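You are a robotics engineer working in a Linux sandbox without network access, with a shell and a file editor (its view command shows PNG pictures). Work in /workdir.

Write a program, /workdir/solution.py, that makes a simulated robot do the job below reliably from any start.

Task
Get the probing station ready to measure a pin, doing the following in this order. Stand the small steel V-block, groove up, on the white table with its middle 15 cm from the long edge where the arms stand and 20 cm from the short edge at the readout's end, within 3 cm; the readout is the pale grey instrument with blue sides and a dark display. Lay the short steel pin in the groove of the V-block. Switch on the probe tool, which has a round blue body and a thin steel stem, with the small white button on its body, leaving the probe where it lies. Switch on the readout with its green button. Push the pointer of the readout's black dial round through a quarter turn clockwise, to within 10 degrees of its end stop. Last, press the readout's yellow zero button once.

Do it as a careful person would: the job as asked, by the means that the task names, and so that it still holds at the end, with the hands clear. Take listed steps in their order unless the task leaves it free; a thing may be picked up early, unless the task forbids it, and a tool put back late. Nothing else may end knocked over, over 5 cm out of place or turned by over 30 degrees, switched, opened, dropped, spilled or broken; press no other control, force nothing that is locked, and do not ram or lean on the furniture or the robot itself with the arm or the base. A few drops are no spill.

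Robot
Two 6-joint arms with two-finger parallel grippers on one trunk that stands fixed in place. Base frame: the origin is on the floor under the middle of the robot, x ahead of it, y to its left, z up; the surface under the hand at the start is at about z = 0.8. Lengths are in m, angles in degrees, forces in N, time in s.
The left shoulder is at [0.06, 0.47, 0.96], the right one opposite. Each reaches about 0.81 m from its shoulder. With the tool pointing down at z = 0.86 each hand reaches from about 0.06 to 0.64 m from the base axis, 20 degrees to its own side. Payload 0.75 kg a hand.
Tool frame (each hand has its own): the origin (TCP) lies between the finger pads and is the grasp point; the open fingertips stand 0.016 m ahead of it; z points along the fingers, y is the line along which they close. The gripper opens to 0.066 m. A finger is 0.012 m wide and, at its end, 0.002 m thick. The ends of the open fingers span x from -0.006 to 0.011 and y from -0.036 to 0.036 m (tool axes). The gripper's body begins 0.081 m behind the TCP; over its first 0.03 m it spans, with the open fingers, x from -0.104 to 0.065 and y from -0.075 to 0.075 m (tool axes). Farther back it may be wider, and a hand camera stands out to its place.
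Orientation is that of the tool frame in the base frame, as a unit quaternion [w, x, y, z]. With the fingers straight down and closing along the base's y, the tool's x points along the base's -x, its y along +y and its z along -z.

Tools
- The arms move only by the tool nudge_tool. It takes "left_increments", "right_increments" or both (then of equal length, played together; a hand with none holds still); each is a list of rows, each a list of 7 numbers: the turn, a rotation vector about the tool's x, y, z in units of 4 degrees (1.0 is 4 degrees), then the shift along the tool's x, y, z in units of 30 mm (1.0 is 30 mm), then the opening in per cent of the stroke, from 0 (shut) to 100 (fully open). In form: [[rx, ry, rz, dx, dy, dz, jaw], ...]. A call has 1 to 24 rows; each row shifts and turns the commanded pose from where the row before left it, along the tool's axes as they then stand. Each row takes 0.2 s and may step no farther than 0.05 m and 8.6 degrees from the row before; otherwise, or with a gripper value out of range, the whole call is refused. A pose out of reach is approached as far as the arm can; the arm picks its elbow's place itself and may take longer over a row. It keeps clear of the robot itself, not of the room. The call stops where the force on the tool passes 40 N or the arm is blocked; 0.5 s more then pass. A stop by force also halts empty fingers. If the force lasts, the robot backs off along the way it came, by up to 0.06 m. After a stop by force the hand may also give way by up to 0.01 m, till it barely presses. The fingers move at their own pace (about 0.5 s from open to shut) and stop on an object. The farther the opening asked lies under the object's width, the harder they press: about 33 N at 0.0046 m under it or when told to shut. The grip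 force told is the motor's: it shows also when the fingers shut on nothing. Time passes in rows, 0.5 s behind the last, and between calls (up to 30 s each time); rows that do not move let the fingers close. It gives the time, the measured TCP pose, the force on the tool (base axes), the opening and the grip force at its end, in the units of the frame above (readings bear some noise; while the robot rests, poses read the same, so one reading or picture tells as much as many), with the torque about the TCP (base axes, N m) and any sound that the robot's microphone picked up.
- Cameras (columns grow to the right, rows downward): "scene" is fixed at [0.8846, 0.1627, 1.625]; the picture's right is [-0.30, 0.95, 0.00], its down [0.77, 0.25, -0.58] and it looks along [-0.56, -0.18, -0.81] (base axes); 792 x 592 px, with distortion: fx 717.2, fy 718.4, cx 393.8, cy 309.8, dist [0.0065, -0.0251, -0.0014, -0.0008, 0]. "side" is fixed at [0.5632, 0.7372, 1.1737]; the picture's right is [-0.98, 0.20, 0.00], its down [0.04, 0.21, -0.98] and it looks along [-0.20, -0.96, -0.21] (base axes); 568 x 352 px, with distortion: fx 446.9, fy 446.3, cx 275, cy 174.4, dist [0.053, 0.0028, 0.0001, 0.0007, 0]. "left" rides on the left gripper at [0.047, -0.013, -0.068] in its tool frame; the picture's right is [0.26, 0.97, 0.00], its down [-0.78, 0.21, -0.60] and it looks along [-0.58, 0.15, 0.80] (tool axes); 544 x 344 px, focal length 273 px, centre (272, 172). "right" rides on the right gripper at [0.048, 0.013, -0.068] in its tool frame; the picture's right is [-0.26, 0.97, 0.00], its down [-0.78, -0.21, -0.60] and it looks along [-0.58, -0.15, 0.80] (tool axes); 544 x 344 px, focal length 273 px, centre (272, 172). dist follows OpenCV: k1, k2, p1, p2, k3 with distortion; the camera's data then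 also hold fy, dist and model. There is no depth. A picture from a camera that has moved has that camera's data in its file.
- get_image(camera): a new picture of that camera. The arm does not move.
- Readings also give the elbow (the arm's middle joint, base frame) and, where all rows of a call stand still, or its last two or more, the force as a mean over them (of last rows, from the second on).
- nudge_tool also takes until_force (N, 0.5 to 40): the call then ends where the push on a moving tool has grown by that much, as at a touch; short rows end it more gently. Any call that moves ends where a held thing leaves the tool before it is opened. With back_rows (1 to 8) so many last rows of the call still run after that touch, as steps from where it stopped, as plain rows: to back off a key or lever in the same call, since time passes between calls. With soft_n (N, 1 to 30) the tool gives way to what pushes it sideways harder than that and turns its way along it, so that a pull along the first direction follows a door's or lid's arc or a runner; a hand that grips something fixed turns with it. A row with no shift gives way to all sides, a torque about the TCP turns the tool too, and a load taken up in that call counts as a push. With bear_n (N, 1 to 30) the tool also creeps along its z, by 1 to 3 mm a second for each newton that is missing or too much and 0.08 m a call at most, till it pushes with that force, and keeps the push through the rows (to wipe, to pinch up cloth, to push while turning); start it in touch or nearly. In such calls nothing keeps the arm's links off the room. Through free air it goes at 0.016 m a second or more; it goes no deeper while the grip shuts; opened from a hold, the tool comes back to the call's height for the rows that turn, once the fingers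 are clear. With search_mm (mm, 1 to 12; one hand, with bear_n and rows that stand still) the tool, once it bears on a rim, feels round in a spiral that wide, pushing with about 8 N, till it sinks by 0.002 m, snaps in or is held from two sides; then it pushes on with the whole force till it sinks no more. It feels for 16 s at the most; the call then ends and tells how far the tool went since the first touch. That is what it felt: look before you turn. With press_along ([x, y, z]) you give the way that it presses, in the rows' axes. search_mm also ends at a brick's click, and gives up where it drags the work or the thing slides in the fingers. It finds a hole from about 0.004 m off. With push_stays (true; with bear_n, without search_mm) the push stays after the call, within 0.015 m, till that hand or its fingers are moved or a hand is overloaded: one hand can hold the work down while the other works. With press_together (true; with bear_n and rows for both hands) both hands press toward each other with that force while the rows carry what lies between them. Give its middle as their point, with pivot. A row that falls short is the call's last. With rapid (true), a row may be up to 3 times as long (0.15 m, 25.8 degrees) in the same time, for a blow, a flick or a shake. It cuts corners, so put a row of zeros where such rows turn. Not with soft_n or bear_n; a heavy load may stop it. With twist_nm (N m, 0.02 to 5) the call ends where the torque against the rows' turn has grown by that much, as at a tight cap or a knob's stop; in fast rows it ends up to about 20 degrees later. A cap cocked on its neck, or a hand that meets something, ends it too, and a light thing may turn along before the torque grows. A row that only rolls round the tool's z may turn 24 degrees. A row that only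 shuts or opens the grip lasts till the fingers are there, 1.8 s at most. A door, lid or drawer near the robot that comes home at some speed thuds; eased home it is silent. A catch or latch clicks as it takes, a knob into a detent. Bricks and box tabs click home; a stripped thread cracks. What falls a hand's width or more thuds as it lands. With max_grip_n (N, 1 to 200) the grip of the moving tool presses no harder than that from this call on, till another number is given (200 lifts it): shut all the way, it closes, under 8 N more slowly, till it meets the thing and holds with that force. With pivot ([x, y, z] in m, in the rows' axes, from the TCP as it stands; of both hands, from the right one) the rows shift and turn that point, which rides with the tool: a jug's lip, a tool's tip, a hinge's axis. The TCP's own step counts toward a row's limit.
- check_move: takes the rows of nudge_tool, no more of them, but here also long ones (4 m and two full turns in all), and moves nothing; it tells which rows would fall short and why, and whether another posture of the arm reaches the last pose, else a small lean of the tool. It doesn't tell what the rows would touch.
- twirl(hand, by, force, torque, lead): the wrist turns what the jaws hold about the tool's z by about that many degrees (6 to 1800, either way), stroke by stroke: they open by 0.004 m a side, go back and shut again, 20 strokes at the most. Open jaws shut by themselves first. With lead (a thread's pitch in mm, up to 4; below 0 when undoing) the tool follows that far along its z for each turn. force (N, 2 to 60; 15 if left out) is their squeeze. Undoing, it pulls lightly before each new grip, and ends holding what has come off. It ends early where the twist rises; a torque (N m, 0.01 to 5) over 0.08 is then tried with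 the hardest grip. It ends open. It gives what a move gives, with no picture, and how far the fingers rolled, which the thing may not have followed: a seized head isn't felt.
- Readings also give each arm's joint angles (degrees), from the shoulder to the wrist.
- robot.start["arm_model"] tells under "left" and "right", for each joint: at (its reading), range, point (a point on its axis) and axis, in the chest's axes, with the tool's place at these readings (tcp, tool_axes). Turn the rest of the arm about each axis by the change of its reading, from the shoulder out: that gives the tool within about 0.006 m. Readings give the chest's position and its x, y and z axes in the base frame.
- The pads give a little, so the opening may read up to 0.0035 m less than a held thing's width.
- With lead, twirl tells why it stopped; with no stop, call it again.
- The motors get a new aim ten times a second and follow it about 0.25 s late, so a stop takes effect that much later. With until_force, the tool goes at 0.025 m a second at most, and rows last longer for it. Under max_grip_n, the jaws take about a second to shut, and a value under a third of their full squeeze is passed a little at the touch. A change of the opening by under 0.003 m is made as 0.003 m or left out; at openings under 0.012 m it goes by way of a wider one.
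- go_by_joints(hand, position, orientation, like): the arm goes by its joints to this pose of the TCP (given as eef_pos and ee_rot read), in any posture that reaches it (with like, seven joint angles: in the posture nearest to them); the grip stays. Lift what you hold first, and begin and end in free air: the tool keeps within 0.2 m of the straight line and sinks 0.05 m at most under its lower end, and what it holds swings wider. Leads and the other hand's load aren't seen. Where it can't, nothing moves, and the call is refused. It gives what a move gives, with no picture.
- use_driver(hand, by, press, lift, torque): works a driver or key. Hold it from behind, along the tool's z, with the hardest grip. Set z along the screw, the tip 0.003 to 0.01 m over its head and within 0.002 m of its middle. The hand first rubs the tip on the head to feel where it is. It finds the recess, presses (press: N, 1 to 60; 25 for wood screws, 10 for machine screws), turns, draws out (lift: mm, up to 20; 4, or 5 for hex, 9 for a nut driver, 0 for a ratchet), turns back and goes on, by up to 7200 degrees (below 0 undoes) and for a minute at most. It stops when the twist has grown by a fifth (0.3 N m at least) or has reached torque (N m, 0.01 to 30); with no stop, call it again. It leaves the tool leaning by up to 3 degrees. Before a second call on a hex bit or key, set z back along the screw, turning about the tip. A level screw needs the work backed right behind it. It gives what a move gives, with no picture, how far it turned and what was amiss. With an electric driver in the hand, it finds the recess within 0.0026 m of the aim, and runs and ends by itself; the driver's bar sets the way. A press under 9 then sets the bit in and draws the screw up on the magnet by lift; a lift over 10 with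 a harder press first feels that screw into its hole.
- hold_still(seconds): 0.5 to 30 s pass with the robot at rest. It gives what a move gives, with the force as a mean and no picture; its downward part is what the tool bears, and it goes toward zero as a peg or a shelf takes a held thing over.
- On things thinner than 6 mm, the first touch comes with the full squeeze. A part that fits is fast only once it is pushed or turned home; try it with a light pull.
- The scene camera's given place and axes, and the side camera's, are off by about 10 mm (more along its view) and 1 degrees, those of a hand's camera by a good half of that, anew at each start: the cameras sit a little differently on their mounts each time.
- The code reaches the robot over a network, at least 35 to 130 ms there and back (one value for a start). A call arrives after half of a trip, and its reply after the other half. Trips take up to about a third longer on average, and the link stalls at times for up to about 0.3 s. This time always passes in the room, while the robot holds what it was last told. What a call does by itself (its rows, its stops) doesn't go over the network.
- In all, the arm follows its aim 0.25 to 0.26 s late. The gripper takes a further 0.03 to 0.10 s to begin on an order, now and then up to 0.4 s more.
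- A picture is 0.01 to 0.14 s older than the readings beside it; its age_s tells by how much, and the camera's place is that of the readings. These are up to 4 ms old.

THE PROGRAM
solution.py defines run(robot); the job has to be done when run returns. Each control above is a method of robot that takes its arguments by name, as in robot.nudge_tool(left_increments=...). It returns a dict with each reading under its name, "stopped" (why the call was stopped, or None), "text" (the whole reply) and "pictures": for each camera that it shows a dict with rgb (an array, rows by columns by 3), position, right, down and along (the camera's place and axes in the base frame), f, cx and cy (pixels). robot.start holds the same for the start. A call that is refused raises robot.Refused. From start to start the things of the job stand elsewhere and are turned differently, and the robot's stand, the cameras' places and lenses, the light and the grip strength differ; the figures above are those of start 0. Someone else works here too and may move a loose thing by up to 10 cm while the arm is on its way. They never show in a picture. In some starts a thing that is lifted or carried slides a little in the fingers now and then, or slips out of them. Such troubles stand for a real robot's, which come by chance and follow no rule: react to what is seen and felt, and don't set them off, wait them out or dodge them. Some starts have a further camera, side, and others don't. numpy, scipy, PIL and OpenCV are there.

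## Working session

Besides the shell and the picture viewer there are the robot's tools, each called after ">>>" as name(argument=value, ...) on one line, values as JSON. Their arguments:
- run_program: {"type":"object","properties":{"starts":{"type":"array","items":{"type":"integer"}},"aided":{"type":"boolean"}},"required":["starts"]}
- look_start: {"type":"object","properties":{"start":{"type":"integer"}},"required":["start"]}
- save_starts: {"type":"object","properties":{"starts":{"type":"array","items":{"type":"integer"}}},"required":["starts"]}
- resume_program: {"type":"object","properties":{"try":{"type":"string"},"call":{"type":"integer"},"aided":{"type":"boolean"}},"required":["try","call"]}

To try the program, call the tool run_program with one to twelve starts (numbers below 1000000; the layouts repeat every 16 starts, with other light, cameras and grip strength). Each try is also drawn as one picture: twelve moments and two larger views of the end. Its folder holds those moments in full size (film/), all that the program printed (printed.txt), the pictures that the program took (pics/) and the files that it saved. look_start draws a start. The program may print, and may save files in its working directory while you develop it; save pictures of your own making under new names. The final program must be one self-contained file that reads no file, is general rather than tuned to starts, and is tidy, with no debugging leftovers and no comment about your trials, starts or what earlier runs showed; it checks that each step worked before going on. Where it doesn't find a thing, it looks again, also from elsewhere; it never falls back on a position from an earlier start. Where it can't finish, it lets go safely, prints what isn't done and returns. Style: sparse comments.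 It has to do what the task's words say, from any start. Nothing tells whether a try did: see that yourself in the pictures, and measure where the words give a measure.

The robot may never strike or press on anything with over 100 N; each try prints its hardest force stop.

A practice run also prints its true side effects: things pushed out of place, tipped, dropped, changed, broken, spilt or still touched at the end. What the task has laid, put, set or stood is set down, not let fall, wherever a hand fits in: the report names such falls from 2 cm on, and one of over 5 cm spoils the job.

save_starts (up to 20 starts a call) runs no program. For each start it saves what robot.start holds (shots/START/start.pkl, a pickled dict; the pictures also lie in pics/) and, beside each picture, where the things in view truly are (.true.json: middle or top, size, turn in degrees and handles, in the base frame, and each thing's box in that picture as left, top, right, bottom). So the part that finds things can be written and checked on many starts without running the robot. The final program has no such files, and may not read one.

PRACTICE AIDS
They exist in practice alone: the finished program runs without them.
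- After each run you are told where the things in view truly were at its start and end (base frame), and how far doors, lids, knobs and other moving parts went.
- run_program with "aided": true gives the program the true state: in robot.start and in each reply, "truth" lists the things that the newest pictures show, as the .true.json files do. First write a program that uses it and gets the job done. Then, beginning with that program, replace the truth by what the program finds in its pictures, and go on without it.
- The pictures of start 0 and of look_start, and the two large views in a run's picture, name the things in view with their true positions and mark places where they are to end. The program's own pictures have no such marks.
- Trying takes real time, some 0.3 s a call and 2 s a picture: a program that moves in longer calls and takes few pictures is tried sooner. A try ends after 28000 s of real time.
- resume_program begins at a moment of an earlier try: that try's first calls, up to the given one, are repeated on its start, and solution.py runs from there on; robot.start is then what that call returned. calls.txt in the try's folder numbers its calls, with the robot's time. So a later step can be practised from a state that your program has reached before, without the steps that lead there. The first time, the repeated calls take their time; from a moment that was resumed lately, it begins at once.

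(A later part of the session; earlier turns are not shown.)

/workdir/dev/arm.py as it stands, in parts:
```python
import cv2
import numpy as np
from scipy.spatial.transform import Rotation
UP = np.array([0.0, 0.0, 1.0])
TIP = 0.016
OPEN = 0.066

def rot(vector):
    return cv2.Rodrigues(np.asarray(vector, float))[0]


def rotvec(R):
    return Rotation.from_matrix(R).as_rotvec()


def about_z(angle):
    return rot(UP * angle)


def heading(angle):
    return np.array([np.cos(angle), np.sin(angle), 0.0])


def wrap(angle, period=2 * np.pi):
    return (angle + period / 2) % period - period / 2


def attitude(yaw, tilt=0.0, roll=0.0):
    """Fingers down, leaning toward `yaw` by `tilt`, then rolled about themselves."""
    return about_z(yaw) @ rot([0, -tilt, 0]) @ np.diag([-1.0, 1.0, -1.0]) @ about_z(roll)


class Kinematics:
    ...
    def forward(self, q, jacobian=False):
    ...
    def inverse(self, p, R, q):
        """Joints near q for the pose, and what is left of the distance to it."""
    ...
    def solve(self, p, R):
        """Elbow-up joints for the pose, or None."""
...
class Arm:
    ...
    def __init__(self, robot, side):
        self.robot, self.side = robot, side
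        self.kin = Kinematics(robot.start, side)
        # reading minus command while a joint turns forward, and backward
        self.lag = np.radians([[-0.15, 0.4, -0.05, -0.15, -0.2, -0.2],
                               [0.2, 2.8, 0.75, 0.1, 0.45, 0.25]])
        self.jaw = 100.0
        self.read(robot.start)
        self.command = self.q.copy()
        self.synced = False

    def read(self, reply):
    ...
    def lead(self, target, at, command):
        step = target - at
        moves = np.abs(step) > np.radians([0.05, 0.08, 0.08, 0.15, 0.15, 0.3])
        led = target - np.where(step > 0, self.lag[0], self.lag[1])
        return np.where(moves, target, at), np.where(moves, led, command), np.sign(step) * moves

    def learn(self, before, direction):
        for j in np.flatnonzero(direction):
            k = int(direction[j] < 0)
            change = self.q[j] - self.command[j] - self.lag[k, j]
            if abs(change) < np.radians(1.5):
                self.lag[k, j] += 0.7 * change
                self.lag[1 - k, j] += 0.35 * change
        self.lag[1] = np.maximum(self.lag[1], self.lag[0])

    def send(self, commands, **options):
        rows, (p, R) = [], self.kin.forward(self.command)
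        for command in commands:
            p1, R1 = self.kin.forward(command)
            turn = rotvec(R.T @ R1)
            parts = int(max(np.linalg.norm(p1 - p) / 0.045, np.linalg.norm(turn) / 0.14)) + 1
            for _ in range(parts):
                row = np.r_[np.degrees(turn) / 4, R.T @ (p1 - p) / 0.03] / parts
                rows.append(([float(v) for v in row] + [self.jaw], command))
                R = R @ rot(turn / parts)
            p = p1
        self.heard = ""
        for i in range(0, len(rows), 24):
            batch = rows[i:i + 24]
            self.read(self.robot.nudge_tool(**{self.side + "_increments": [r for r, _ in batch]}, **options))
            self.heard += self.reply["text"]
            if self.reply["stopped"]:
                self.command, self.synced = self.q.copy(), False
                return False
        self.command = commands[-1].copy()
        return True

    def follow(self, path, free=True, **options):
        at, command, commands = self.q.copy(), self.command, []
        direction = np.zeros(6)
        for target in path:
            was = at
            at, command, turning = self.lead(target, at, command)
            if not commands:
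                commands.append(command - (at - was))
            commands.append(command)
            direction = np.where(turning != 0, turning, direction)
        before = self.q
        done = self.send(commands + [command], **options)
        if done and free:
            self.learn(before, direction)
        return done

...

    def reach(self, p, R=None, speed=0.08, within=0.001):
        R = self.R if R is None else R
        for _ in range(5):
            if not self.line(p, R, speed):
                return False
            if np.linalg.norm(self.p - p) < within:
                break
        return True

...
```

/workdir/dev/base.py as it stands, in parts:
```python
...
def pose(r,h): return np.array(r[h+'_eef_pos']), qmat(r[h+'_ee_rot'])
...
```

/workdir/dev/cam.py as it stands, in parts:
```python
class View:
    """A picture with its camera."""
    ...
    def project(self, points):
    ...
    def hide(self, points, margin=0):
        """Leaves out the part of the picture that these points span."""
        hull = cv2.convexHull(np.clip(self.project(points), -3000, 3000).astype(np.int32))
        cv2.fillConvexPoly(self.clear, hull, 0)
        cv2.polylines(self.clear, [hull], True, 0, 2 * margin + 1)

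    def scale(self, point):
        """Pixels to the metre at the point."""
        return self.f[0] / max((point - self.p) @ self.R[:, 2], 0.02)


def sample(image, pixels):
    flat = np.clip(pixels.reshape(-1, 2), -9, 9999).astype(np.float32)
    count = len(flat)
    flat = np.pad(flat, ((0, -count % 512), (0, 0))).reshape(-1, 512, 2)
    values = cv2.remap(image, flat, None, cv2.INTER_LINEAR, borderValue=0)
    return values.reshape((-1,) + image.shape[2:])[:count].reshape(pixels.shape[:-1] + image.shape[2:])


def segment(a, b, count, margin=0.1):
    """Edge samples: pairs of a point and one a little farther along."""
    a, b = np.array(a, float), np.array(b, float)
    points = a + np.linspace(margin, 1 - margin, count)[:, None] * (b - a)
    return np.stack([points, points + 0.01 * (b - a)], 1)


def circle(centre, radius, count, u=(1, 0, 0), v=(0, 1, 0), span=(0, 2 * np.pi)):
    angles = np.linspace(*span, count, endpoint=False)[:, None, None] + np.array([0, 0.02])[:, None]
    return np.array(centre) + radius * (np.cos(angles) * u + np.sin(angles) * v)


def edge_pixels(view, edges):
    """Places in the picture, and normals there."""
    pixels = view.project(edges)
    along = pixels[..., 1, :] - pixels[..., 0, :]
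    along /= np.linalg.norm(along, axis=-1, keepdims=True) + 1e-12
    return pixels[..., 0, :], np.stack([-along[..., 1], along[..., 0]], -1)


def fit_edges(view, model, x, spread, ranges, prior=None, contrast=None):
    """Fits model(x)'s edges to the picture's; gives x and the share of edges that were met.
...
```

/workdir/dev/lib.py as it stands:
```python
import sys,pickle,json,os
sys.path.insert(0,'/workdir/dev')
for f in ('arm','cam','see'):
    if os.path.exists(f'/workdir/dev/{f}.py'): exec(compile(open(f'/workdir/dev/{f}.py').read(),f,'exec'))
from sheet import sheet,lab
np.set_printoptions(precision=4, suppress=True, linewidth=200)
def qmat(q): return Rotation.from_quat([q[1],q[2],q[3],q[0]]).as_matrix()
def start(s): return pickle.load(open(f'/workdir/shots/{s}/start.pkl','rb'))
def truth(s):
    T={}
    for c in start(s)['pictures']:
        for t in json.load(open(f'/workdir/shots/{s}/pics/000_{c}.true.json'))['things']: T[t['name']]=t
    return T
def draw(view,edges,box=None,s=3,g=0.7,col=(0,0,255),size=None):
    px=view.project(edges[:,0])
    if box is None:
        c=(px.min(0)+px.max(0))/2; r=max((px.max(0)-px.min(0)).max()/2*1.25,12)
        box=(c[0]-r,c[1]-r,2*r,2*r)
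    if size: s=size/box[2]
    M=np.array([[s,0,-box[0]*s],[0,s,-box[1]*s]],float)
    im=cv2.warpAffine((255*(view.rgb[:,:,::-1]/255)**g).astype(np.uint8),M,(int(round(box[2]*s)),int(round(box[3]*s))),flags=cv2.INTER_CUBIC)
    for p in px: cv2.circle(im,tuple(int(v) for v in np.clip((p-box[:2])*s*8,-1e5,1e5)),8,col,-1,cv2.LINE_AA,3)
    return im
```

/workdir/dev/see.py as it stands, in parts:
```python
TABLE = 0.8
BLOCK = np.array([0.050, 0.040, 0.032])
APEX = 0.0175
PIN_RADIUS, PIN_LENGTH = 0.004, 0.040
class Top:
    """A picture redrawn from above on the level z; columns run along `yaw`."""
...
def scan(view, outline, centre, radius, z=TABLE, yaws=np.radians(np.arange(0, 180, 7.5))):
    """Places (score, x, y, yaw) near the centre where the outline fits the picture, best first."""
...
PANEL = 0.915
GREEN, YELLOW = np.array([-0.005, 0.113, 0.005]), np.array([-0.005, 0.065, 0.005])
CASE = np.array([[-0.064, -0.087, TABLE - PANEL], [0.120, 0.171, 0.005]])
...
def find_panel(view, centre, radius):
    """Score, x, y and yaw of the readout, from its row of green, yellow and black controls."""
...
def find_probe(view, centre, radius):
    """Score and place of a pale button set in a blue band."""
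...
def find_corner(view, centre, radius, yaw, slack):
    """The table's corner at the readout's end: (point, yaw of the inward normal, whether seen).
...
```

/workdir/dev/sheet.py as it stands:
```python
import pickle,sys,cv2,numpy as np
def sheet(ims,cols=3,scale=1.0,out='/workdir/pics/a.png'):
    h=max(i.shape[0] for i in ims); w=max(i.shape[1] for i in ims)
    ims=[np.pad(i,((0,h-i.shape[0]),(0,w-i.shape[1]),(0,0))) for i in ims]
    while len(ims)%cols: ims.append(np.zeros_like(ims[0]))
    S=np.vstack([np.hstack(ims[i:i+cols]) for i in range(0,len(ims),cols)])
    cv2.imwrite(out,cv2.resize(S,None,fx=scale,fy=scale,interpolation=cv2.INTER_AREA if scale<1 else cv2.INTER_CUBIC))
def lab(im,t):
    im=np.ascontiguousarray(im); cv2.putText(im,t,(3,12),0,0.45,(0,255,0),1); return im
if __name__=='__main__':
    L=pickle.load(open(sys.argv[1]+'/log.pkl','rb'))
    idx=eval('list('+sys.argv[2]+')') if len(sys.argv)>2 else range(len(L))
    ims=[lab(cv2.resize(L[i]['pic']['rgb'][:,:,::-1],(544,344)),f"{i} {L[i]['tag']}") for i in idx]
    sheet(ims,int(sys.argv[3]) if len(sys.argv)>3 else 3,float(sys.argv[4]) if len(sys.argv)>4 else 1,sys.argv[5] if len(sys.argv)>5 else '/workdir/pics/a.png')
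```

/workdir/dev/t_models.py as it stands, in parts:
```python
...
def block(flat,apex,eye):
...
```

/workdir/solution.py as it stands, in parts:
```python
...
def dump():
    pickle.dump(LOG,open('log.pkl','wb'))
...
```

View /workdir/pics/a.png

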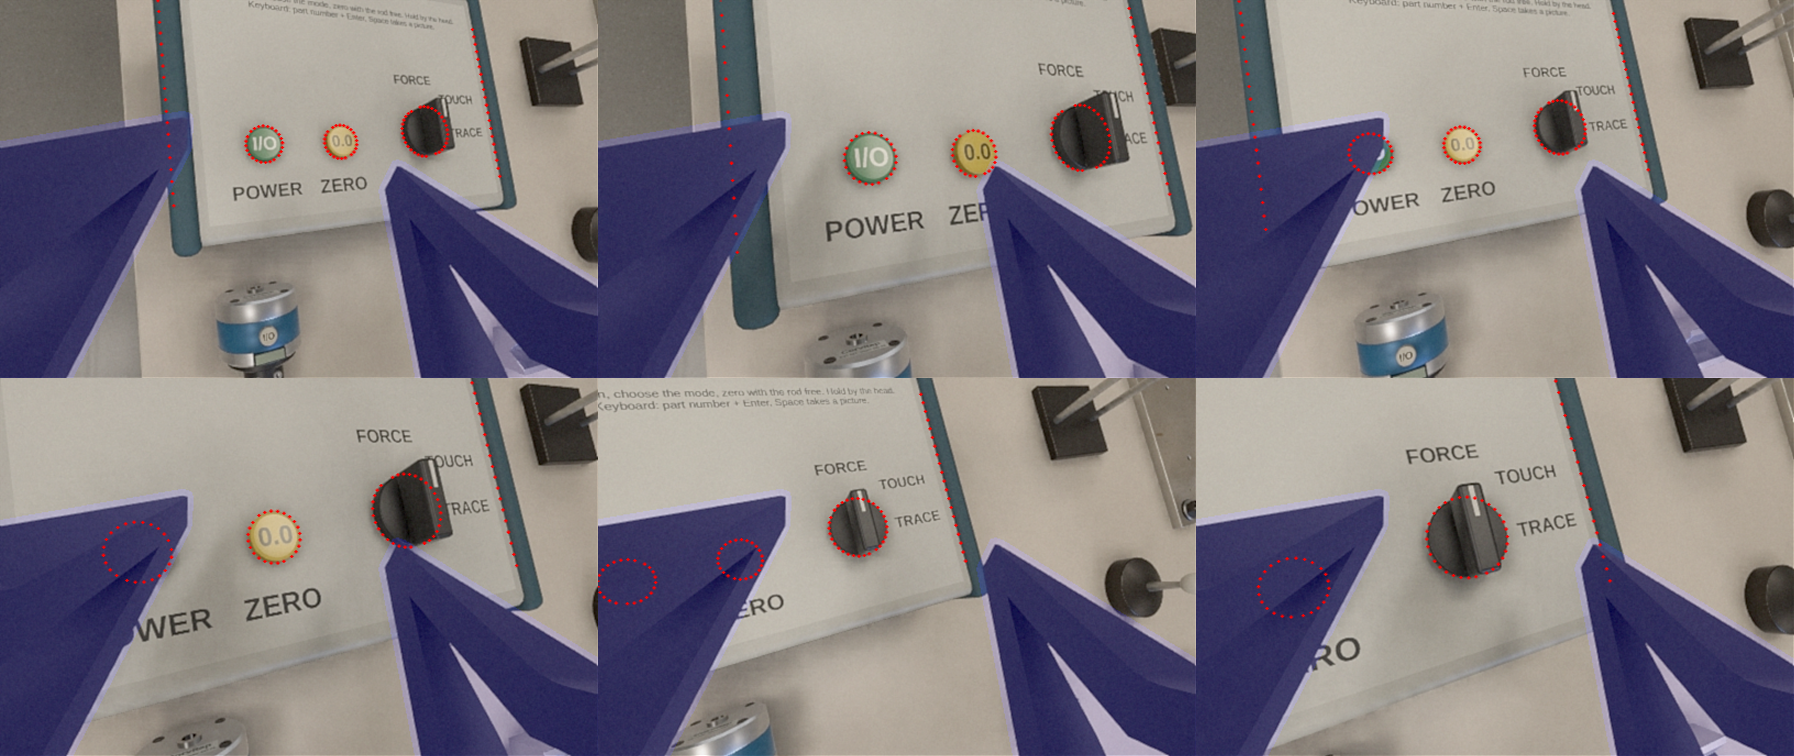

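```bash
cd /workdir; cat >> dev/see.py <<'E'


def place_of(view, points, x, z):
    """Points of a thing at x = (x, y, yaw, dz, rx, ry); rx and ry take up the hand's unread lean."""
    placed = points @ about_z(x[2]).T + [x[0], x[1], z + x[3]]
    return (placed - view.pivot) @ rot([x[4], x[5], 0]).T + view.pivot


def fit_thing(view, outline, x, z, contrast=None):
    origin = np.array([x[0], x[1], z])
    edges = outline((view.p - origin) @ about_z(x[2]))
    ranges = np.maximum(view.scale(origin) * np.array([0.004, 0.003, 0.002, 0.001, 0]), 2)
    return fit_edges(view, lambda x: place_of(view, edges, x, z), x, [0.02, 0.02, 0.2, 0.004, 0.05, 0.05],
                     ranges, np.r_[x[:3], 0, 0, 0], contrast)


def measure_block(view, centre, radius):
    """The block's place in a close picture, or None."""
    across = np.cross(UP, np.r_[centre[:2], 0] - view.p)
    best, share = None, 0.0
    for lean in np.radians([0, 3.5, -3.5])[:, None] * across / np.linalg.norm(across):
        for score, *guess in scan(view.levelled(lean), block_outline, centre, radius)[:1]:
            x, met = fit_thing(view, block_outline, np.r_[guess, 0, lean[:2]], TABLE)
            if score > 0.15 and met > share and abs(x[3]) < 0.02:
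                best, share = x, met
        if share > 0.7:
            break
    measure_block.last = best, share
    return best if share > 0.45 else None


def measure_pin(view, centre, radius):
    found = scan(view, pin_outline, centre, radius)
    measure_pin.last = found
    if not len(found) or found[0, 0] < 0.25:
        return None
    fine = scan(view, pin_outline, found[0, 1:3], 0, yaws=found[0, 3] + np.radians(np.arange(-8, 9, 2)))
    return np.r_[np.r_[fine, found][0, 1:], 0, 0, 0]


def panel_outline(eye):
    parts = []
    for centre, radius, count in ((GREEN, 0.010, 24), (YELLOW, 0.010, 24), (0.0055 * UP, 0.0168, 32)):
        rim = circle(centre, radius, count)
        rim[((rim[:, 0] - centre) * (eye - rim[:, 0]))[:, :2].sum(1) > 0, :, 2] = 0
        parts.append(rim)
    cheeks = [segment([-0.05, -0.068, 0], [0.1, -0.068, 0], 20), segment([0.1, 0.152, 0], [-0.05, 0.152, 0], 20)]
    return np.concatenate(parts + cheeks)


def measure_panel(view, guess):
    contrast = np.repeat([(1, 0, 0), (0, 0, 1), (0.3, 0.3, 0.3), (-1, 0, 0)], [24, 24, 32, 40], 0)
    x, share = fit_thing(view, panel_outline, guess, PANEL, contrast)
    x, share = fit_thing(view, panel_outline, x, PANEL, contrast)
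    measure_panel.last = x, share
    return x if share > 0.5 else None


def dial_angle(view, panel):
    """How far the dial's bar stands clockwise from the readout's x, by its edges and white line."""
    view = view.levelled(np.r_[panel[4:], 0])
    best = (0, None)
    for angle in np.radians(np.arange(-10, 101, 1.0)):
        top = Top(view, PANEL + panel[3] + 0.022, panel, 0.022, 0.0004, panel[2] - angle)
        profile = top.light[:, top.half + 23:top.half + 38].mean(1)
        line = profile - np.maximum(np.roll(profile, 6), np.roll(profile, -6))
        sides = np.abs(top.slope(1.0)[1][:, top.half - 38:top.half + 38].mean(1))
        sides = cv2.dilate(sides[:, None], np.ones((5, 1)))[:, 0]
        score = np.maximum(line, 0) * (0.02 + np.roll(sides, 11) + np.roll(sides, -11))
        best = max(best, (score[top.half - 6:top.half + 7].max(), angle), key=lambda item: item[0])
    dial_angle.last = best
    return best[1] if best[0] > 0.005 else None
E
python3 - <<'E'
s=open('/workdir/dev/cam.py').read()
s=s.replace('''    def scale(self, point):''','''    def levelled(self, lean):
        view, turn = copy.copy(self), rot(-np.asarray(lean))
        view.p, view.R = self.pivot + turn @ (self.p - self.pivot), turn @ self.R
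        return view

    def scale(self, point):''')
open('/workdir/dev/cam.py','w').write(s)
s=open('/workdir/dev/arm.py').read()
s=s.replace("import cv2\n","import copy\n\nimport cv2\n",1)
s=s.replace('''    def learn(self, before, direction):
        for j in np.flatnonzero(direction):
            k = int(direction[j] < 0)
            change = self.q[j] - self.command[j] - self.lag[k, j]
            if abs(change) < np.radians(1.5):
                self.lag[k, j] += 0.7 * change
                self.lag[1 - k, j] += 0.35 * change
        self.lag[1] = np.maximum(self.lag[1], self.lag[0])
''','''    def learn(self, direction):
        for j in np.flatnonzero(direction):
            k = int(direction[j] < 0)
            change = self.q[j] - self.command[j] - self.lag[k, j]
            if self.known[j] and abs(change) < np.radians(1.5):
                self.lag[k, j] += 0.7 * change
                self.lag[1 - k, j] += 0.35 * change
            else:
                self.command[j] += change
                self.known[j] = True
        self.lag[1] = np.maximum(self.lag[1], self.lag[0])
''')
s=s.replace("""        self.command = self.q.copy()
        self.synced = False
""","""        self.forget()

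    def forget(self):
        \"\"\"The robot has reset its commanded pose; the next free move shows where to.\"\"\"
        self.command = self.q - np.clip(0, *self.lag)
        self.known = np.zeros(6, bool)
""")
s=s.replace("self.command, self.synced = self.q.copy(), False","self.forget()")
s=s.replace("        before = self.q\n","").replace("self.learn(before, direction)","self.learn(direction)")
a=s.index("    def reach(")
s=s[:a]+'''    def reach(self, p, R=None, speed=0.08, within=0.0012):
        R = self.R if R is None else R
        for _ in range(6):
            self.line(p, R, speed)
            if np.linalg.norm(self.p - p) < within:
                break
        return np.linalg.norm(self.p - p) < within + 0.003

    def travel(self, p, R):
        """Free-air move by the joints; it also renews the commanded pose."""
        q = self.kin.solve(p, R)
        if q is None:
            raise Failed(f"the {self.side} arm does not reach {p.round(2)}")
        command = np.clip(self.lead(q, self.q, q - self.lag.mean(0))[1], *self.kin.limits.T)
        p, R = self.kin.forward(command)
        x, y, z, w = Rotation.from_matrix(R).as_quat()
        self.read(self.robot.go_by_joints(hand=self.side, position=p.tolist(),
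                                          orientation=[float(v) for v in (w, x, y, z)],
                                          like=np.insert(np.degrees(command), 2, 0.0).tolist()))
        self.command, self.known = command, np.ones(6, bool)
        if self.reply["stopped"]:
            self.forget()

    def lower(self, p, R, past):
        """Goes down through p by small steps till something bears the hand; tells whether it did."""
        for depth in np.arange(-0.002, past, 0.003):
            self.line(p - depth * UP, R, 0.02, free=False)
            if self.p[2] > p[2] - depth + 0.0035:
                self.send([self.q - self.lag.mean(0)])
                return True
        return False

    def grip(self, width):
        jaw = float(np.clip(100 * width / OPEN, 0, 100))
        if jaw != self.jaw:
            self.jaw = jaw
            self.send([self.command] * 4)
'''
s=s.replace('''def rot(vector):''','''class Failed(Exception):
    pass


def rot(vector):''')
open('/workdir/dev/arm.py','w').write(s)
E
cat > dev/hand.py <<'E'


NOSE = np.array([0.010, 0, TIP])
HEEL = np.array([0.0, 0, TIP])
FINGER = np.array([(0.0174, 0.0166, -0.02), (0.010, 0.0015, TIP), NOSE, HEEL, (-0.0123, 0.0032, -0.02)])
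BODY = np.array([(x, y, z) for x, half, z in ((0.062, 0.03, -0.068), (0.065, 0.075, -0.081), (0, 0.075, -0.081),
                                              (-0.115, 0.03, -0.096)) for y in np.linspace(-half, half, 5)])
WRIST = 0.2


class Hand(Arm):
    """An arm with its camera."""

    def __init__(self, robot, side):
        super().__init__(robot, side)
        view = View(robot.start["pictures"][side])
        self.told = self.mount = (view.p - self.p) @ self.R, self.R.T @ view.R
        self.mount_share = 0.4

    def calibrate(self, view):
        """Finds the camera's true mount from the outline of the open fingers."""
        view = copy.copy(view)
        view.p, view.R = self.told
        a, b, c, d, e = FINGER + [0, self.opening / 2, 0]
        edges = np.concatenate([segment(a, b, 14, 0.06), segment(c, d, 8, 0.2), segment(d, e, 14, 0.06)])
        edges = np.concatenate([edges, edges[:, ::-1] * [1, -1, 1]])
        light = cv2.GaussianBlur(np.log(view.rgb.mean(2) + 15), (0, 0), 2.5)
        slope = np.dstack([cv2.Sobel(light, -1, 1, 0), cv2.Sobel(light, -1, 0, 1)]) / 8
        ticks = np.arange(-0.016, 0.0161, 0.001)
        shifts = np.stack(np.meshgrid(ticks, ticks, ticks[::2]), -1).reshape(-1, 3) @ view.R.T
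        at, normal = edge_pixels(view, edges - shifts[:, None, None])
        shift = shifts[np.tanh((sample(slope, at) * normal).sum(-1) / 0.08).mean(1).argmax()]
        x, share = fit_edges(view, lambda x: (edges - view.p - x[:3]) @ rot(x[3:]) + view.p, np.r_[shift, 0, 0, 0],
                             [0.005] * 3 + [0.01] * 3, [6, 3, 2], np.zeros(6), np.ones((len(edges), 3)) / 3)
        if share > self.mount_share:
            self.mount, self.mount_share = (view.p + x[:3], rot(x[3:]) @ view.R), share

    def look(self):
        view = View(self.robot.get_image(camera=self.side)["pictures"][self.side])
        if self.opening > 0.06 and self.mount_share < 0.95:
            self.calibrate(view)
        R = view.R @ self.told[1].T
        p = view.p - R @ self.told[0]
        view.p, view.R, view.pivot = p + R @ self.mount[0], R @ self.mount[1], p + R @ (NOSE + HEEL) / 2
        finger = np.r_[FINGER, 2.1 * FINGER[[0, 4]] - 1.1 * FINGER[[1, 3]]] + [0, self.opening / 2, 0]
        for side in (1, -1):
            view.hide(p + (finger * [1, side, 1]) @ R.T, 4)
        return view

    def within_reach(self, p, R, most=0.55):
        """The position, drawn in toward the shoulder as far as the arm needs."""
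        out = p - WRIST * R[:, 2] - self.kin.shoulder
        room = np.sqrt(max(most ** 2 - out[2] ** 2, 0.01))
        return p - np.r_[out[:2], 0] * max(0, 1 - room / np.linalg.norm(out[:2]))

    def bearing(self, point):
        out = point[:2] - self.kin.shoulder[:2]
        return np.arctan2(out[1], out[0])

    def vantage(self, point, R, distance):
        """Where the camera has the point in the upper half of its picture, clear of the fingers."""
        return point - R @ (self.mount[0] + distance * self.mount[1] @ [0, -0.33, 0.94])
E
cat > dev/job.py <<'E'


HEADINGS = np.radians(np.arange(0, 360, 10))
TILTS = np.radians(np.arange(8, 57, 4))
CRUISE = 1.0

# Ways to hold a thing: its turn against the hand's heading, extra cost, width; the tool point over its middle;
# the fingers' opening on the way in; the height of the fingertips over the table.
Handling = namedtuple("Handling", "grips point opening height size")
BLOCK_HANDLING = Handling([(0, 0, BLOCK[1]), (9, 0.7, BLOCK[0]), (18, 0, BLOCK[1]), (27, 0.7, BLOCK[0])],
                          np.array([0.003, 0, 0.004]), OPEN, 0.006, 0.045)
PIN_HANDLING = Handling([(0, 0, 2 * PIN_RADIUS), (18, 0, 2 * PIN_RADIUS)], np.array([0.007, 0, 0.013]), 0.028, 0.0, 0.025)
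Move = namedtuple("Move", "hand tilt turn width heading target")


def stance(point, R, tool_point, height):
    """The TCP that has the tool point over the point, and the lowest fingertip corner at the height."""
    p = np.r_[point[:2], 0] - R @ tool_point
    p[..., 2] = height - np.minimum((R @ NOSE)[..., 2], (R @ HEEL)[..., 2])
    return p


def strain(hand, p, R):
    """A cost that grows as the arm nears full stretch."""
    out = np.linalg.norm(p - WRIST * R[..., 2] - hand.kin.shoulder, axis=-1)
    return (np.maximum(out - 0.53, 0) / 0.02) ** 2 + 1000.0 * ((out > 0.595) | (out < 0.2))


class Job:
    def __init__(self, robot):
        self.robot = robot
        self.hands = [Hand(robot, "left"), Hand(robot, "right")]
        self.busy = list(self.hands)
        self.shift = np.zeros(3)
        self.panel = self.block = self.pin = self.probe = None

    # Moving about

    def rise(self, hand):
        if hand.p[2] < CRUISE - 0.02:
            hand.line(hand.within_reach(hand.p + 0.04 * UP, hand.R, 0.585), speed=0.08)
            hand.line(hand.within_reach(np.r_[hand.p[:2], max(CRUISE, hand.p[2])], hand.R), speed=0.15)

    def park(self, but=None):
        for hand in [h for h in self.busy if h is not but]:
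            self.rise(hand)
            hand.travel(hand.kin.shoulder + [0.22, 0, 0.18], attitude(0))
            self.busy.remove(hand)

    def bring(self, hand, p, R):
        """Takes the open hand to a pose, from above unless it is near already."""
        self.park(but=hand)
        if hand not in self.busy:
            self.busy.append(hand)
        if np.linalg.norm(hand.p - p) > 0.12 or np.linalg.norm(rotvec(hand.R.T @ R)) > 0.5:
            self.rise(hand)
            hand.travel(hand.within_reach(np.r_[p[:2], max(p[2], CRUISE)], R), R)
        hand.grip(OPEN)
        hand.line(hand.within_reach(p, R, 0.575), R, 0.12)

    # Finding things

    def overview(self, picture=None):
        view = View(picture or self.robot.get_image(camera="scene")["pictures"]["scene"])
        view.p = view.p + self.shift
        return view

    def views(self):
        """Wide pictures, one after another: the fixed camera's with the arms aside, then the hands'."""
        self.park()
        yield self.overview()
        for out in (0.32, 0.48):
            for hand in self.hands:
                for share in (1.0, 0.4):
                    yaw = share * hand.bearing(np.array([0.45, 0]))
                    self.bring(hand, hand.kin.shoulder + out * heading(yaw) + 0.12 * UP, attitude(yaw, 0.25))
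                    yield hand.look()

    def search(self, name, find, first=None):
        for view in chain([first] if first else [], self.views()):
            found = find(view)
            if found is not None:
                return found
        raise Failed(f"the {name} was not found")

    def hide_readout(self, view):
        corners = np.array(list(product(*CASE.T)))
        view.hide(corners @ about_z(self.panel[2]).T + [*self.panel[:2], PANEL], 3)
        return view

    def spot_panel(self, view):
        score, *place = find_panel(view, (0.5, 0), 0.55)
        return np.r_[place, 0, 0, 0] if score > 0.55 else None

    def spot_probe(self, view):
        score, point = find_probe(view, (0.5, 0), 0.45)
        return point if score > 0.25 else None

    def spot_corner(self, view):
        return find_corner(self.hide_readout(view), self.panel[:2] - 0.25 * heading(self.panel[2])[:2], 0.5,
                           self.panel[2], 6)

    def spot(self, view, outline):
        found = scan(self.hide_readout(view), outline, (0.5, 0), 0.4)
        return np.r_[found[0, 1:], 0, 0, 0] if len(found) and found[0, 0] > 0.3 else None

    def survey(self):
        """Finds the readout and the table's corner, and from them the block's place."""
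        picture = self.robot.start["pictures"]["scene"]
        self.panel = self.search("readout", self.spot_panel, self.overview(picture))
        rough, yaw, whole = self.search("table's edge", self.spot_corner, self.overview(picture))
        corner = rough
        for attempt in range(6):
            hand = min(self.hands, key=lambda h: np.linalg.norm(h.kin.shoulder - corner))
            R = attitude(hand.bearing(corner) + np.clip(wrap(yaw - np.pi / 4 - hand.bearing(corner)), -1.2, 1.2))
            self.bring(hand, corner + (0.09 + 0.02 * attempt) * UP, R)
            found = find_corner(hand.look(), corner, 0.16, yaw, 8)
            if found is None:
                continue
            miss, corner = np.linalg.norm(found[0] - corner), found[0]
            if found[2] and miss < 0.05:
                break
        else:
            raise Failed("the table's corner was not found")
        if whole and np.linalg.norm(corner - rough) < 0.07:
            self.shift = corner - rough
            self.panel[:2] += self.shift[:2]
        self.goal = corner + about_z(yaw) @ [0.15, -0.20, 0]
        self.block = self.search("V-block", lambda view: self.spot(view, block_outline), self.overview(picture))
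        self.pin = self.spot(self.overview(picture), pin_outline)
        self.probe = self.spot_probe(self.overview(picture))
        self.map_clutter(self.overview(picture))

    # Planning

    def map_clutter(self, view):
        light = cv2.GaussianBlur(np.log(view.rgb.mean(2) + 8), (0, 0), 1.0)
        edges = np.hypot(cv2.Sobel(light, -1, 1, 0), cv2.Sobel(light, -1, 0, 1)) / 8 > 0.04
        taken = edges | (light < np.log(view.white.mean()) - 0.6) | (self.hide_readout(view).clear == 0)
        taken = cv2.morphologyEx(taken.astype(np.float32), cv2.MORPH_CLOSE, np.ones((15, 15)))
        self.clutter_view, self.clutter_map = view, cv2.dilate(taken, np.ones((7, 7)))
        for thing, size in ((self.block, 0.05), (self.pin, 0.03)):
            if thing is not None:
                outline = np.r_[tuple(circle([*thing[:2], TABLE + z], size, 12)[:, 0] for z in (0, 0.7 * size))]
                cv2.fillConvexPoly(self.clutter_map, cv2.convexHull(view.project(outline).astype(np.int32)), 0)

    def cluttered(self, points):
        """Whether something may stand there: the table is hidden both behind a point and under it."""
        under = points * [1, 1, 0] + TABLE * UP
        taken = [sample(self.clutter_map, self.clutter_view.project(at)) for at in (points, under)]
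        return (taken[0] * taken[1] > 0.5) & (points[..., 2] < PANEL + 0.03)

    def effort(self, hand, point, headings, handling, height):
        """The cost of standing over the point, for each heading and tilt."""
        R = np.array([[attitude(yaw, tilt) for tilt in TILTS] for yaw in headings])
        p = stance(point, R, handling.point, height)
        fingers = FINGER[:2] + [0, handling.opening / 2 + 0.005, 0]
        parts = p[..., None, :] + np.r_[BODY, fingers, fingers * [1, -1, 1]] @ R.swapaxes(-1, -2)
        low = np.maximum(TABLE + 0.03 - parts[..., :len(BODY), 2].min(-1), 0)
        twist = np.abs(wrap(np.array(headings) - hand.bearing(point)))[:, None]
        return (strain(hand, p, R) + 1.5 * TILTS ** 2 + (low / 0.01) ** 2 + 0.2 * twist ** 2 + 1000.0 * (twist > 2.0)
                + 2.0 * self.cluttered(parts - 0.012 * UP).sum(-1))

    def options(self, thing, target, handling, rise=0.0, headings=HEADINGS):
        """The cheapest move for each direction that the thing's axis may have at the target."""
        count = len(headings) // 2
        costs, moves = np.full(count, np.inf), [None] * count
        for hand in self.hands:
            place = self.effort(hand, target, headings, handling, TABLE + handling.height + rise)
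            for turn, extra, width in handling.grips:
                pick = self.effort(hand, thing, [thing[2] + HEADINGS[turn]], handling, TABLE + handling.height)
                for k, row in enumerate(pick + place + extra):
                    axis = (k - turn) % count
                    if row.min() < costs[axis]:
                        costs[axis] = row.min()
                        moves[axis] = Move(hand, TILTS[row.argmin()], HEADINGS[turn], width, headings[k], target)
        return costs, moves

    def plan_block(self):
        """One move toward the goal that leaves the groove handy for the pin; by way of the other hand if need be."""
        after = 0 if self.pin is None else self.options(self.pin, self.goal, PIN_HANDLING, APEX)[0]
        costs, moves = self.options(self.block, self.goal, BLOCK_HANDLING)
        best, move = (costs + after).min(), moves[(costs + after).argmin()]
        if best > 10:
            for share in (0.4, 0.7, 1.0):
                halt = np.r_[(1 - share) * self.block[:2] + share * self.goal[:2], TABLE]
                for cost, first, axis in list(zip(*self.options(self.block, halt, BLOCK_HANDLING), HEADINGS))[::2]:
                    if cost + 4 < best:
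                        cost += 4 + (self.options(np.r_[halt[:2], axis], self.goal, BLOCK_HANDLING)[0] + after).min()
                        best, move = (cost, first) if cost < best else (best, move)
        self.cost = best
        if best > 1000:
            raise Failed("the V-block is out of reach")
        return move

    def plan_pin(self):
        costs, moves = self.options(self.pin, self.block, PIN_HANDLING, APEX, self.block[2] + np.array([0, np.pi]))
        self.cost = costs[0]
        return moves[0] if costs[0] < 1000 else None

    # Carrying

    def holding(self, hand, width):
        return width - 0.0045 < hand.opening < width + 0.004

    def inspect(self, move, thing, handling, measure):
        """Closes in on a thing, looking twice; gives its place and whether the hand is ready to take it."""
        hand, yaw = move.hand, thing[2]
        for back, up, radius, slack in ((0.09, 0.02, 0.06, 0.04), (0.02, handling.size - 0.015, 0.015, 0.012)):
            R = attitude(yaw + move.turn, move.tilt)
            p = stance(thing, R, handling.point, TABLE + handling.height)
            self.bring(hand, p - back * R[:, 2] + up * UP, R)
            view = self.hide_readout(hand.look())
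            seen = measure(view, thing, radius)
            if seen is None:
                return measure(view, thing, 0.15), False
            turned = wrap(seen[2] - yaw, np.pi)
            if np.linalg.norm(seen[:2] - thing[:2]) > slack or abs(turned) > 0.3:
                return seen, False
            yaw += turned
            thing = np.r_[seen[:2], yaw, seen[3:]]
        return thing, True

    def carry(self, hand, p, R, width, within=0.002):
        """Moves a held thing; tells whether it is still held."""
        for _ in range(8):
            hand.line(p, R, 0.06)
            if not self.holding(hand, width) or np.linalg.norm(hand.p - p) < within:
                break
        return self.holding(hand, width)

    def back_off(self, hand, distance=0.05):
        hand.line(hand.within_reach(hand.p + distance * UP, hand.R, 0.585), speed=0.06)

    def move_block(self, move):
        hand, way = move.hand, BLOCK_HANDLING
        R = attitude(self.block[2] + move.turn, move.tilt)
        height = TABLE + self.block[3] + way.height
        p = stance(self.block, R, way.point, height)
        hand.reach(stance(self.block, R, way.point, height + 0.035), R, 0.05, 0.003)
        hand.line(p, R, 0.04, free=False)
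        if hand.p[2] < p[2] + 0.008:
            hand.reach(p, R, 0.04, 0.002)
            hand.grip(0)
        height = hand.p[2] - p[2] + height
        end = attitude(move.heading, move.tilt)
        route = np.linspace(np.r_[self.block[:2], TABLE + 0.012], move.target + 0.012 * UP, 12)
        sweep = route[:, None] + circle([0, 0, 0], 0.035, 12)[:, 0]
        lift = 0.045 if self.cluttered(sweep).mean() > 0.03 else 0.02
        if self.holding(hand, move.width) and self.carry(hand, hand.p + lift * UP, R, move.width, 0.004):
            self.block = np.r_[move.target[:2], move.heading - move.turn, 0, 0, 0]
            p = stance(move.target, end, way.point, height)
            if self.carry(hand, p + lift * UP, end, move.width, 0.004):
                hand.lower(p, end, 0.025)
        hand.grip(OPEN)
        self.back_off(hand)

    def view_block(self, hand):
        """Looks at the block from where the hand is."""
        return measure_block(self.hide_readout(hand.look()), self.block, 0.04)

    def find_block(self):
        self.block = self.search("V-block", lambda view: self.spot(view, block_outline))

    def block_stands(self, slack):
        return np.linalg.norm(self.block[:2] - self.goal[:2]) < slack

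    def stand_block(self):
        for _ in range(12):
            move = self.plan_block()
            seen, ready = self.inspect(move, self.block, BLOCK_HANDLING, measure_block)
            if ready:
                self.block = seen
                self.move_block(move)
                seen = self.view_block(move.hand)
            if seen is None:
                self.find_block()
                continue
            self.block = seen
            if self.block_stands(0.012) and (self.pin is None or self.plan_pin()):
                return
        raise Failed("the V-block did not get to its place")

    def move_pin(self, move):
        hand, way = move.hand, PIN_HANDLING
        R = attitude(self.pin[2] + move.turn, move.tilt)
        hand.grip(way.opening)
        hand.reach(stance(self.pin, R, way.point, TABLE + 0.018), R, 0.04)
        hand.lower(stance(self.pin, R, way.point, TABLE + 0.004), R, 0.025)
        hand.grip(0)
        if not self.holding(hand, move.width):
            hand.grip(way.opening)
            return self.back_off(hand)
        if not self.carry(hand, hand.p + 0.05 * UP, R, move.width, 0.005):
            return
        R = attitude(move.heading, move.tilt)
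        if not self.carry(hand, stance(self.block, R, way.point, TABLE + 0.055), R, move.width, 0.004):
            return
        seen = self.view_block(hand)
        if seen is not None:
            self.block = seen
        R = attitude(move.heading + wrap(self.block[2] - move.heading, np.pi), move.tilt)
        p = stance(self.block, R, way.point, TABLE + self.block[3] + APEX + 0.009)
        if not self.carry(hand, p + 0.012 * UP, R, move.width, 0.0012):
            return
        hand.line(p, R, 0.02)
        hand.grip(0.014)
        self.back_off(hand, 0.04)

    def lay_pin(self):
        for _ in range(10):
            if self.pin is None:
                self.pin = self.search("pin", lambda view: self.spot(view, pin_outline))
            move = self.plan_pin()
            if move is None:
                self.stand_block()
                continue
            self.pin, ready = self.inspect(move, self.pin, PIN_HANDLING, measure_pin)
            if ready:
                self.move_pin(move)
                move.hand.grip(OPEN)
                self.view_block(move.hand)
                return
        raise Failed("the pin did not get into the groove")

    # Controls

    def press(self, hand, point, R, corner):
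        """Presses a button once with the shut fingers; tells whether it clicked."""
        hand.grip(0)
        p = point - R @ corner
        hand.reach(p + 0.012 * UP, R, 0.05)
        clicked = False
        for depth in np.arange(0.001, 0.017, 0.003):
            hand.line(p - depth * UP, R, 0.015, free=False)
            clicked = "click" in hand.heard
            if clicked:
                break
        hand.line(p + 0.025 * UP, R, 0.06, free=False)
        return clicked or "click" in hand.heard

    def switch_probe(self):
        for _ in range(6):
            if self.probe is None:
                self.probe = self.search("probe", self.spot_probe)
            poses = [(hand, attitude(hand.bearing(self.probe), tilt)) for hand in self.hands for tilt in TILTS[2:]]
            hand, R = min(poses, key=lambda pose: strain(pose[0], self.probe - pose[1] @ NOSE, pose[1]) + pose[1][2, 2])
            for back, radius in ((0.09, 0.14), (0.025, 0.025)):
                self.bring(hand, self.probe - R @ NOSE - back * R[:, 2] + 0.01 * UP, R)
                score, self.probe = find_probe(hand.look(), self.probe, radius)
                if score < 0.25:
                    self.probe = None
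                    break
            else:
                if self.press(hand, self.probe, R, NOSE):
                    hand.look()
                    return
        raise Failed("the probe did not switch on")

    def on_panel(self, point):
        return about_z(self.panel[2]) @ point + [*self.panel[:2], PANEL + self.panel[3]]

    def face_panel(self):
        """Picks the hand and its attitude: fingers low and flat, the camera over them."""
        poses = []
        for hand, turn, tilt, roll in product(self.hands, np.radians(np.arange(-40, 41, 5)),
                                              np.radians(np.arange(34, 59, 4)), (0, 10, -10, 20, -20)):
            R = attitude(self.panel[2] + turn, tilt, np.radians(180 + roll))
            spots = [self.on_panel(at) - R @ HEEL for at in (GREEN, np.array([-0.01, -0.01, 0.01]))]
            cost = max(strain(hand, p, R) for p in spots) + 2 * tilt ** 2 + (turn / 0.45) ** 2 + (roll / 20) ** 2
            poses.append((cost, hand, R, spots))
        for cost, hand, R, spots in sorted(poses, key=lambda pose: pose[0])[:150]:
            joints = [hand.kin.solve(p, R) for p in spots]
            if all(q is not None and abs(q[5]) < 2.9 for q in joints) and joints[0][5] * joints[1][5] > 0:
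                return hand, R
        raise Failed("the readout is out of reach")

    def view_panel(self, hand, R, control):
        """Measures the readout anew, near a control; gives the picture."""
        for attempt in range(4):
            if attempt or not self.panel[3]:
                self.bring(hand, hand.vantage(self.on_panel(GREEN / 2), R, 0.2 + 0.02 * attempt), R)
                view = hand.look()
                score, *place = find_panel(view, self.panel, 0.2)
                seen = measure_panel(view, np.r_[place, 0, 0, 0]) if score > 0.4 else None
                if seen is None:
                    continue
                self.panel = seen
            self.bring(hand, hand.vantage(self.on_panel(control), R, 0.145), R)
            view = hand.look()
            seen = measure_panel(view, self.panel)
            if seen is not None:
                self.panel = seen
                return view
        raise Failed("the readout's controls were not found")

    def press_panel(self, button, name):
        hand, R = self.stand
        for _ in range(3):
            self.view_panel(hand, R, button)
            if self.press(hand, self.on_panel(button), R, HEEL):
                return
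        raise Failed(f"the {name} button did not click")

    def switch_readout(self):
        self.stand = self.face_panel()
        self.press_panel(GREEN, "green")

    def turn_dial(self):
        """Pushes the tail of the dial's bar round, which takes its pointer to the end stop."""
        hand, R = self.stand
        for _ in range(6):
            angle = dial_angle(self.view_panel(hand, R, np.array([0, 0.01, 0.015])), self.panel)
            if angle is None:
                continue
            if angle > np.radians(84):
                return
            start = np.pi - angle + 1.4
            turns = np.arange(start, np.radians(100), -0.09)
            radii = np.interp(start - turns, [0, 0.8], [0.024, 0.014])
            path = [stance(self.on_panel(r * heading(a)), R, NOSE, self.on_panel(0.010 * UP)[2])
                    for r, a in zip(radii, turns)]
            hand.grip(0)
            hand.reach(path[0] + 0.022 * UP, R, 0.05, 0.002)
            hand.reach(path[0], R, 0.03)
            hand.follow([hand.kin.inverse(p, R, hand.q)[0] for p in path[1:]], free=False)
            hand.line(hand.p - 0.006 * heading(self.panel[2]), R, 0.03, free=False)
            hand.line(hand.p + 0.03 * UP, R, 0.05, free=False)
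        raise Failed("the dial did not get to its end stop")

    def zero(self):
        self.press_panel(YELLOW, "yellow")

    def leave(self):
        self.park()


def run(robot):
    job = Job(robot)
    steps = [("find the place for the V-block", job.survey), ("stand the V-block there", job.stand_block),
             ("lay the pin in the groove", job.lay_pin), ("switch on the probe", job.switch_probe),
             ("switch on the readout", job.switch_readout), ("turn the dial", job.turn_dial),
             ("press the zero button", job.zero)]
    try:
        while steps:
            steps[0][1]()
            steps.pop(0)
    except (Failed, robot.Refused) as reason:
        print(f"Stopped: {reason}. Not done: {', '.join(name for name, _ in steps)}.")
    job.leave()
E
sed -i 's/^import copy$/import copy\nfrom collections import namedtuple\nfrom itertools import chain, product/' dev/arm.py
cat > dev/dbg.py <<'E'


import pickle, time, traceback
np.set_printoptions(precision=4, suppress=True, linewidth=200)
LOG, LINES = [], []
def say(*a):
    LINES.append(' '.join(str(x) for x in a))
def _wrapf(name, fmt):
    f = globals()[name]
    def g(*a, **k):
        r = f(*a, **k)
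        say('   ', name, f'#{len(LOG) - 1}', fmt(g, r))
        if LOG: LOG[-1].setdefault('calls', []).append((name, [x for x in a if not isinstance(x, View) and not callable(x)], r))
        return r
    globals()[name] = g
_S = np.array([1000, 1000, 57.3, 1000, 57.3, 57.3])
_x = lambda x: None if x is None else (x * _S).round(1)
_wrapf('measure_block', lambda g, r: f'{_x(g.last[0])} share {g.last[1]:.2f}')
_wrapf('measure_pin', lambda g, r: f'{_x(r)} {g.last[:2, 0].round(2)}')
_wrapf('measure_panel', lambda g, r: f'{_x(g.last[0])} share {g.last[1]:.2f}')
_wrapf('dial_angle', lambda g, r: f'{None if r is None else round(np.degrees(r))} {g.last[0]:.3f}')
_wrapf('find_probe', lambda g, r: r)
_wrapf('find_panel', lambda g, r: r)
_wrapf('find_corner', lambda g, r: r)
def _wrapm(cls, name, fmt):
    f = getattr(cls, name)
    def g(self, *a, **k):
        r = f(self, *a, **k)
        t = fmt(self, a, r)
        if t: say(t)
        return r
    setattr(cls, name, g)
def _look(h, a, v):
    LOG.append(dict(side=h.side, rgb=v.rgb.astype(np.uint8), view={k: x for k, x in v.__dict__.items() if k not in ('rgb', 'clear')}, clear=v.clear.astype(np.uint8), p=h.p, R=h.R, q=h.q, opening=h.opening, truth=h.reply.get('truth'), told=h.told, mount=h.mount, time=h.reply['time']))
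    return f'  look #{len(LOG) - 1} {h.side} t={h.reply["time"]} mount {((h.mount[0] - h.told[0]) * 1000).round(1)} {h.mount_share:.2f}'
_wrapm(Hand, 'look', _look)
_st = lambda h: f'q {np.degrees(h.q).round(0)} F {h.force.round(0)} op {h.opening}' + (' CLICK' if 'click' in getattr(h, 'heard', '') else '') + (' THUD' if 'thud' in getattr(h, 'heard', '') else '') + (f' STOP {h.reply["stopped"][:150]}' if h.reply['stopped'] else '')
_wrapm(Arm, 'line', lambda h, a, r: f'      line {h.side[0]} {a[0].round(3)} err {((h.p - a[0]) * 1000).round(1)} {_st(h)}')
_wrapm(Arm, 'travel', lambda h, a, r: f'      travel {h.side[0]} {a[0].round(3)} err {((h.p - a[0]) * 1000).round(1)} {_st(h)}')
_wrapm(Arm, 'grip', lambda h, a, r: f'      grip {a[0]} -> {h.opening}')
_mv = lambda j, a, m: m and f'PLAN {m.hand.side} tilt {np.degrees(m.tilt):.0f} turn {np.degrees(m.turn):.0f} heading {np.degrees(m.heading):.0f} to {m.target[:2].round(3)} cost {j.cost:.1f}'
_wrapm(Job, 'plan_block', _mv)
_wrapm(Job, 'plan_pin', _mv)
_wrapm(Job, 'survey', lambda j, a, r: f'SURVEY goal {j.goal} shift {j.shift} block {_x(j.block)} pin {_x(j.pin)} probe {j.probe}')
for _n in ('stand_block', 'lay_pin', 'switch_probe', 'switch_readout', 'turn_dial', 'zero'):
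    _wrapm(Job, _n, lambda j, a, r, n=_n: f'DONE {n} t={max(h.reply["time"] for h in j.hands)}')
_run = run
def run(robot):
    try:
        _run(robot)
    except Exception:
        print(traceback.format_exc()[-900:])
    finally:
        pickle.dump(LOG, open('log.pkl', 'wb'))
        open('trace.txt', 'w').write('\n'.join(LINES) + '\n')
        print('stops', sum('STOP' in l for l in LINES), 'looks', len(LOG), 'plans', sum(l.startswith('PLAN') for l in LINES), [l for l in LINES if l.startswith('DONE')][-1:])
E
cat > dev/build.sh <<'E'
cd /workdir/dev; cat arm.py cam.py see.py hand.py job.py > ../solution.py; [ "$1" = final ] || cat dbg.py >> ../solution.py
E
sed -i "s/for f in ('arm','cam','see'):/for f in ('arm','cam','see','hand','job'):/" dev/lib.py
cat > dev/t_plan.py <<'E'
exec(open('/workdir/dev/lib.py').read())
import time
class Rb:
    def __init__(s,n): s.start=start(n)
for s in eval(sys.argv[1]):
    j=Job(Rb(s)); pic=j.robot.start['pictures']['scene']; T=truth(s)
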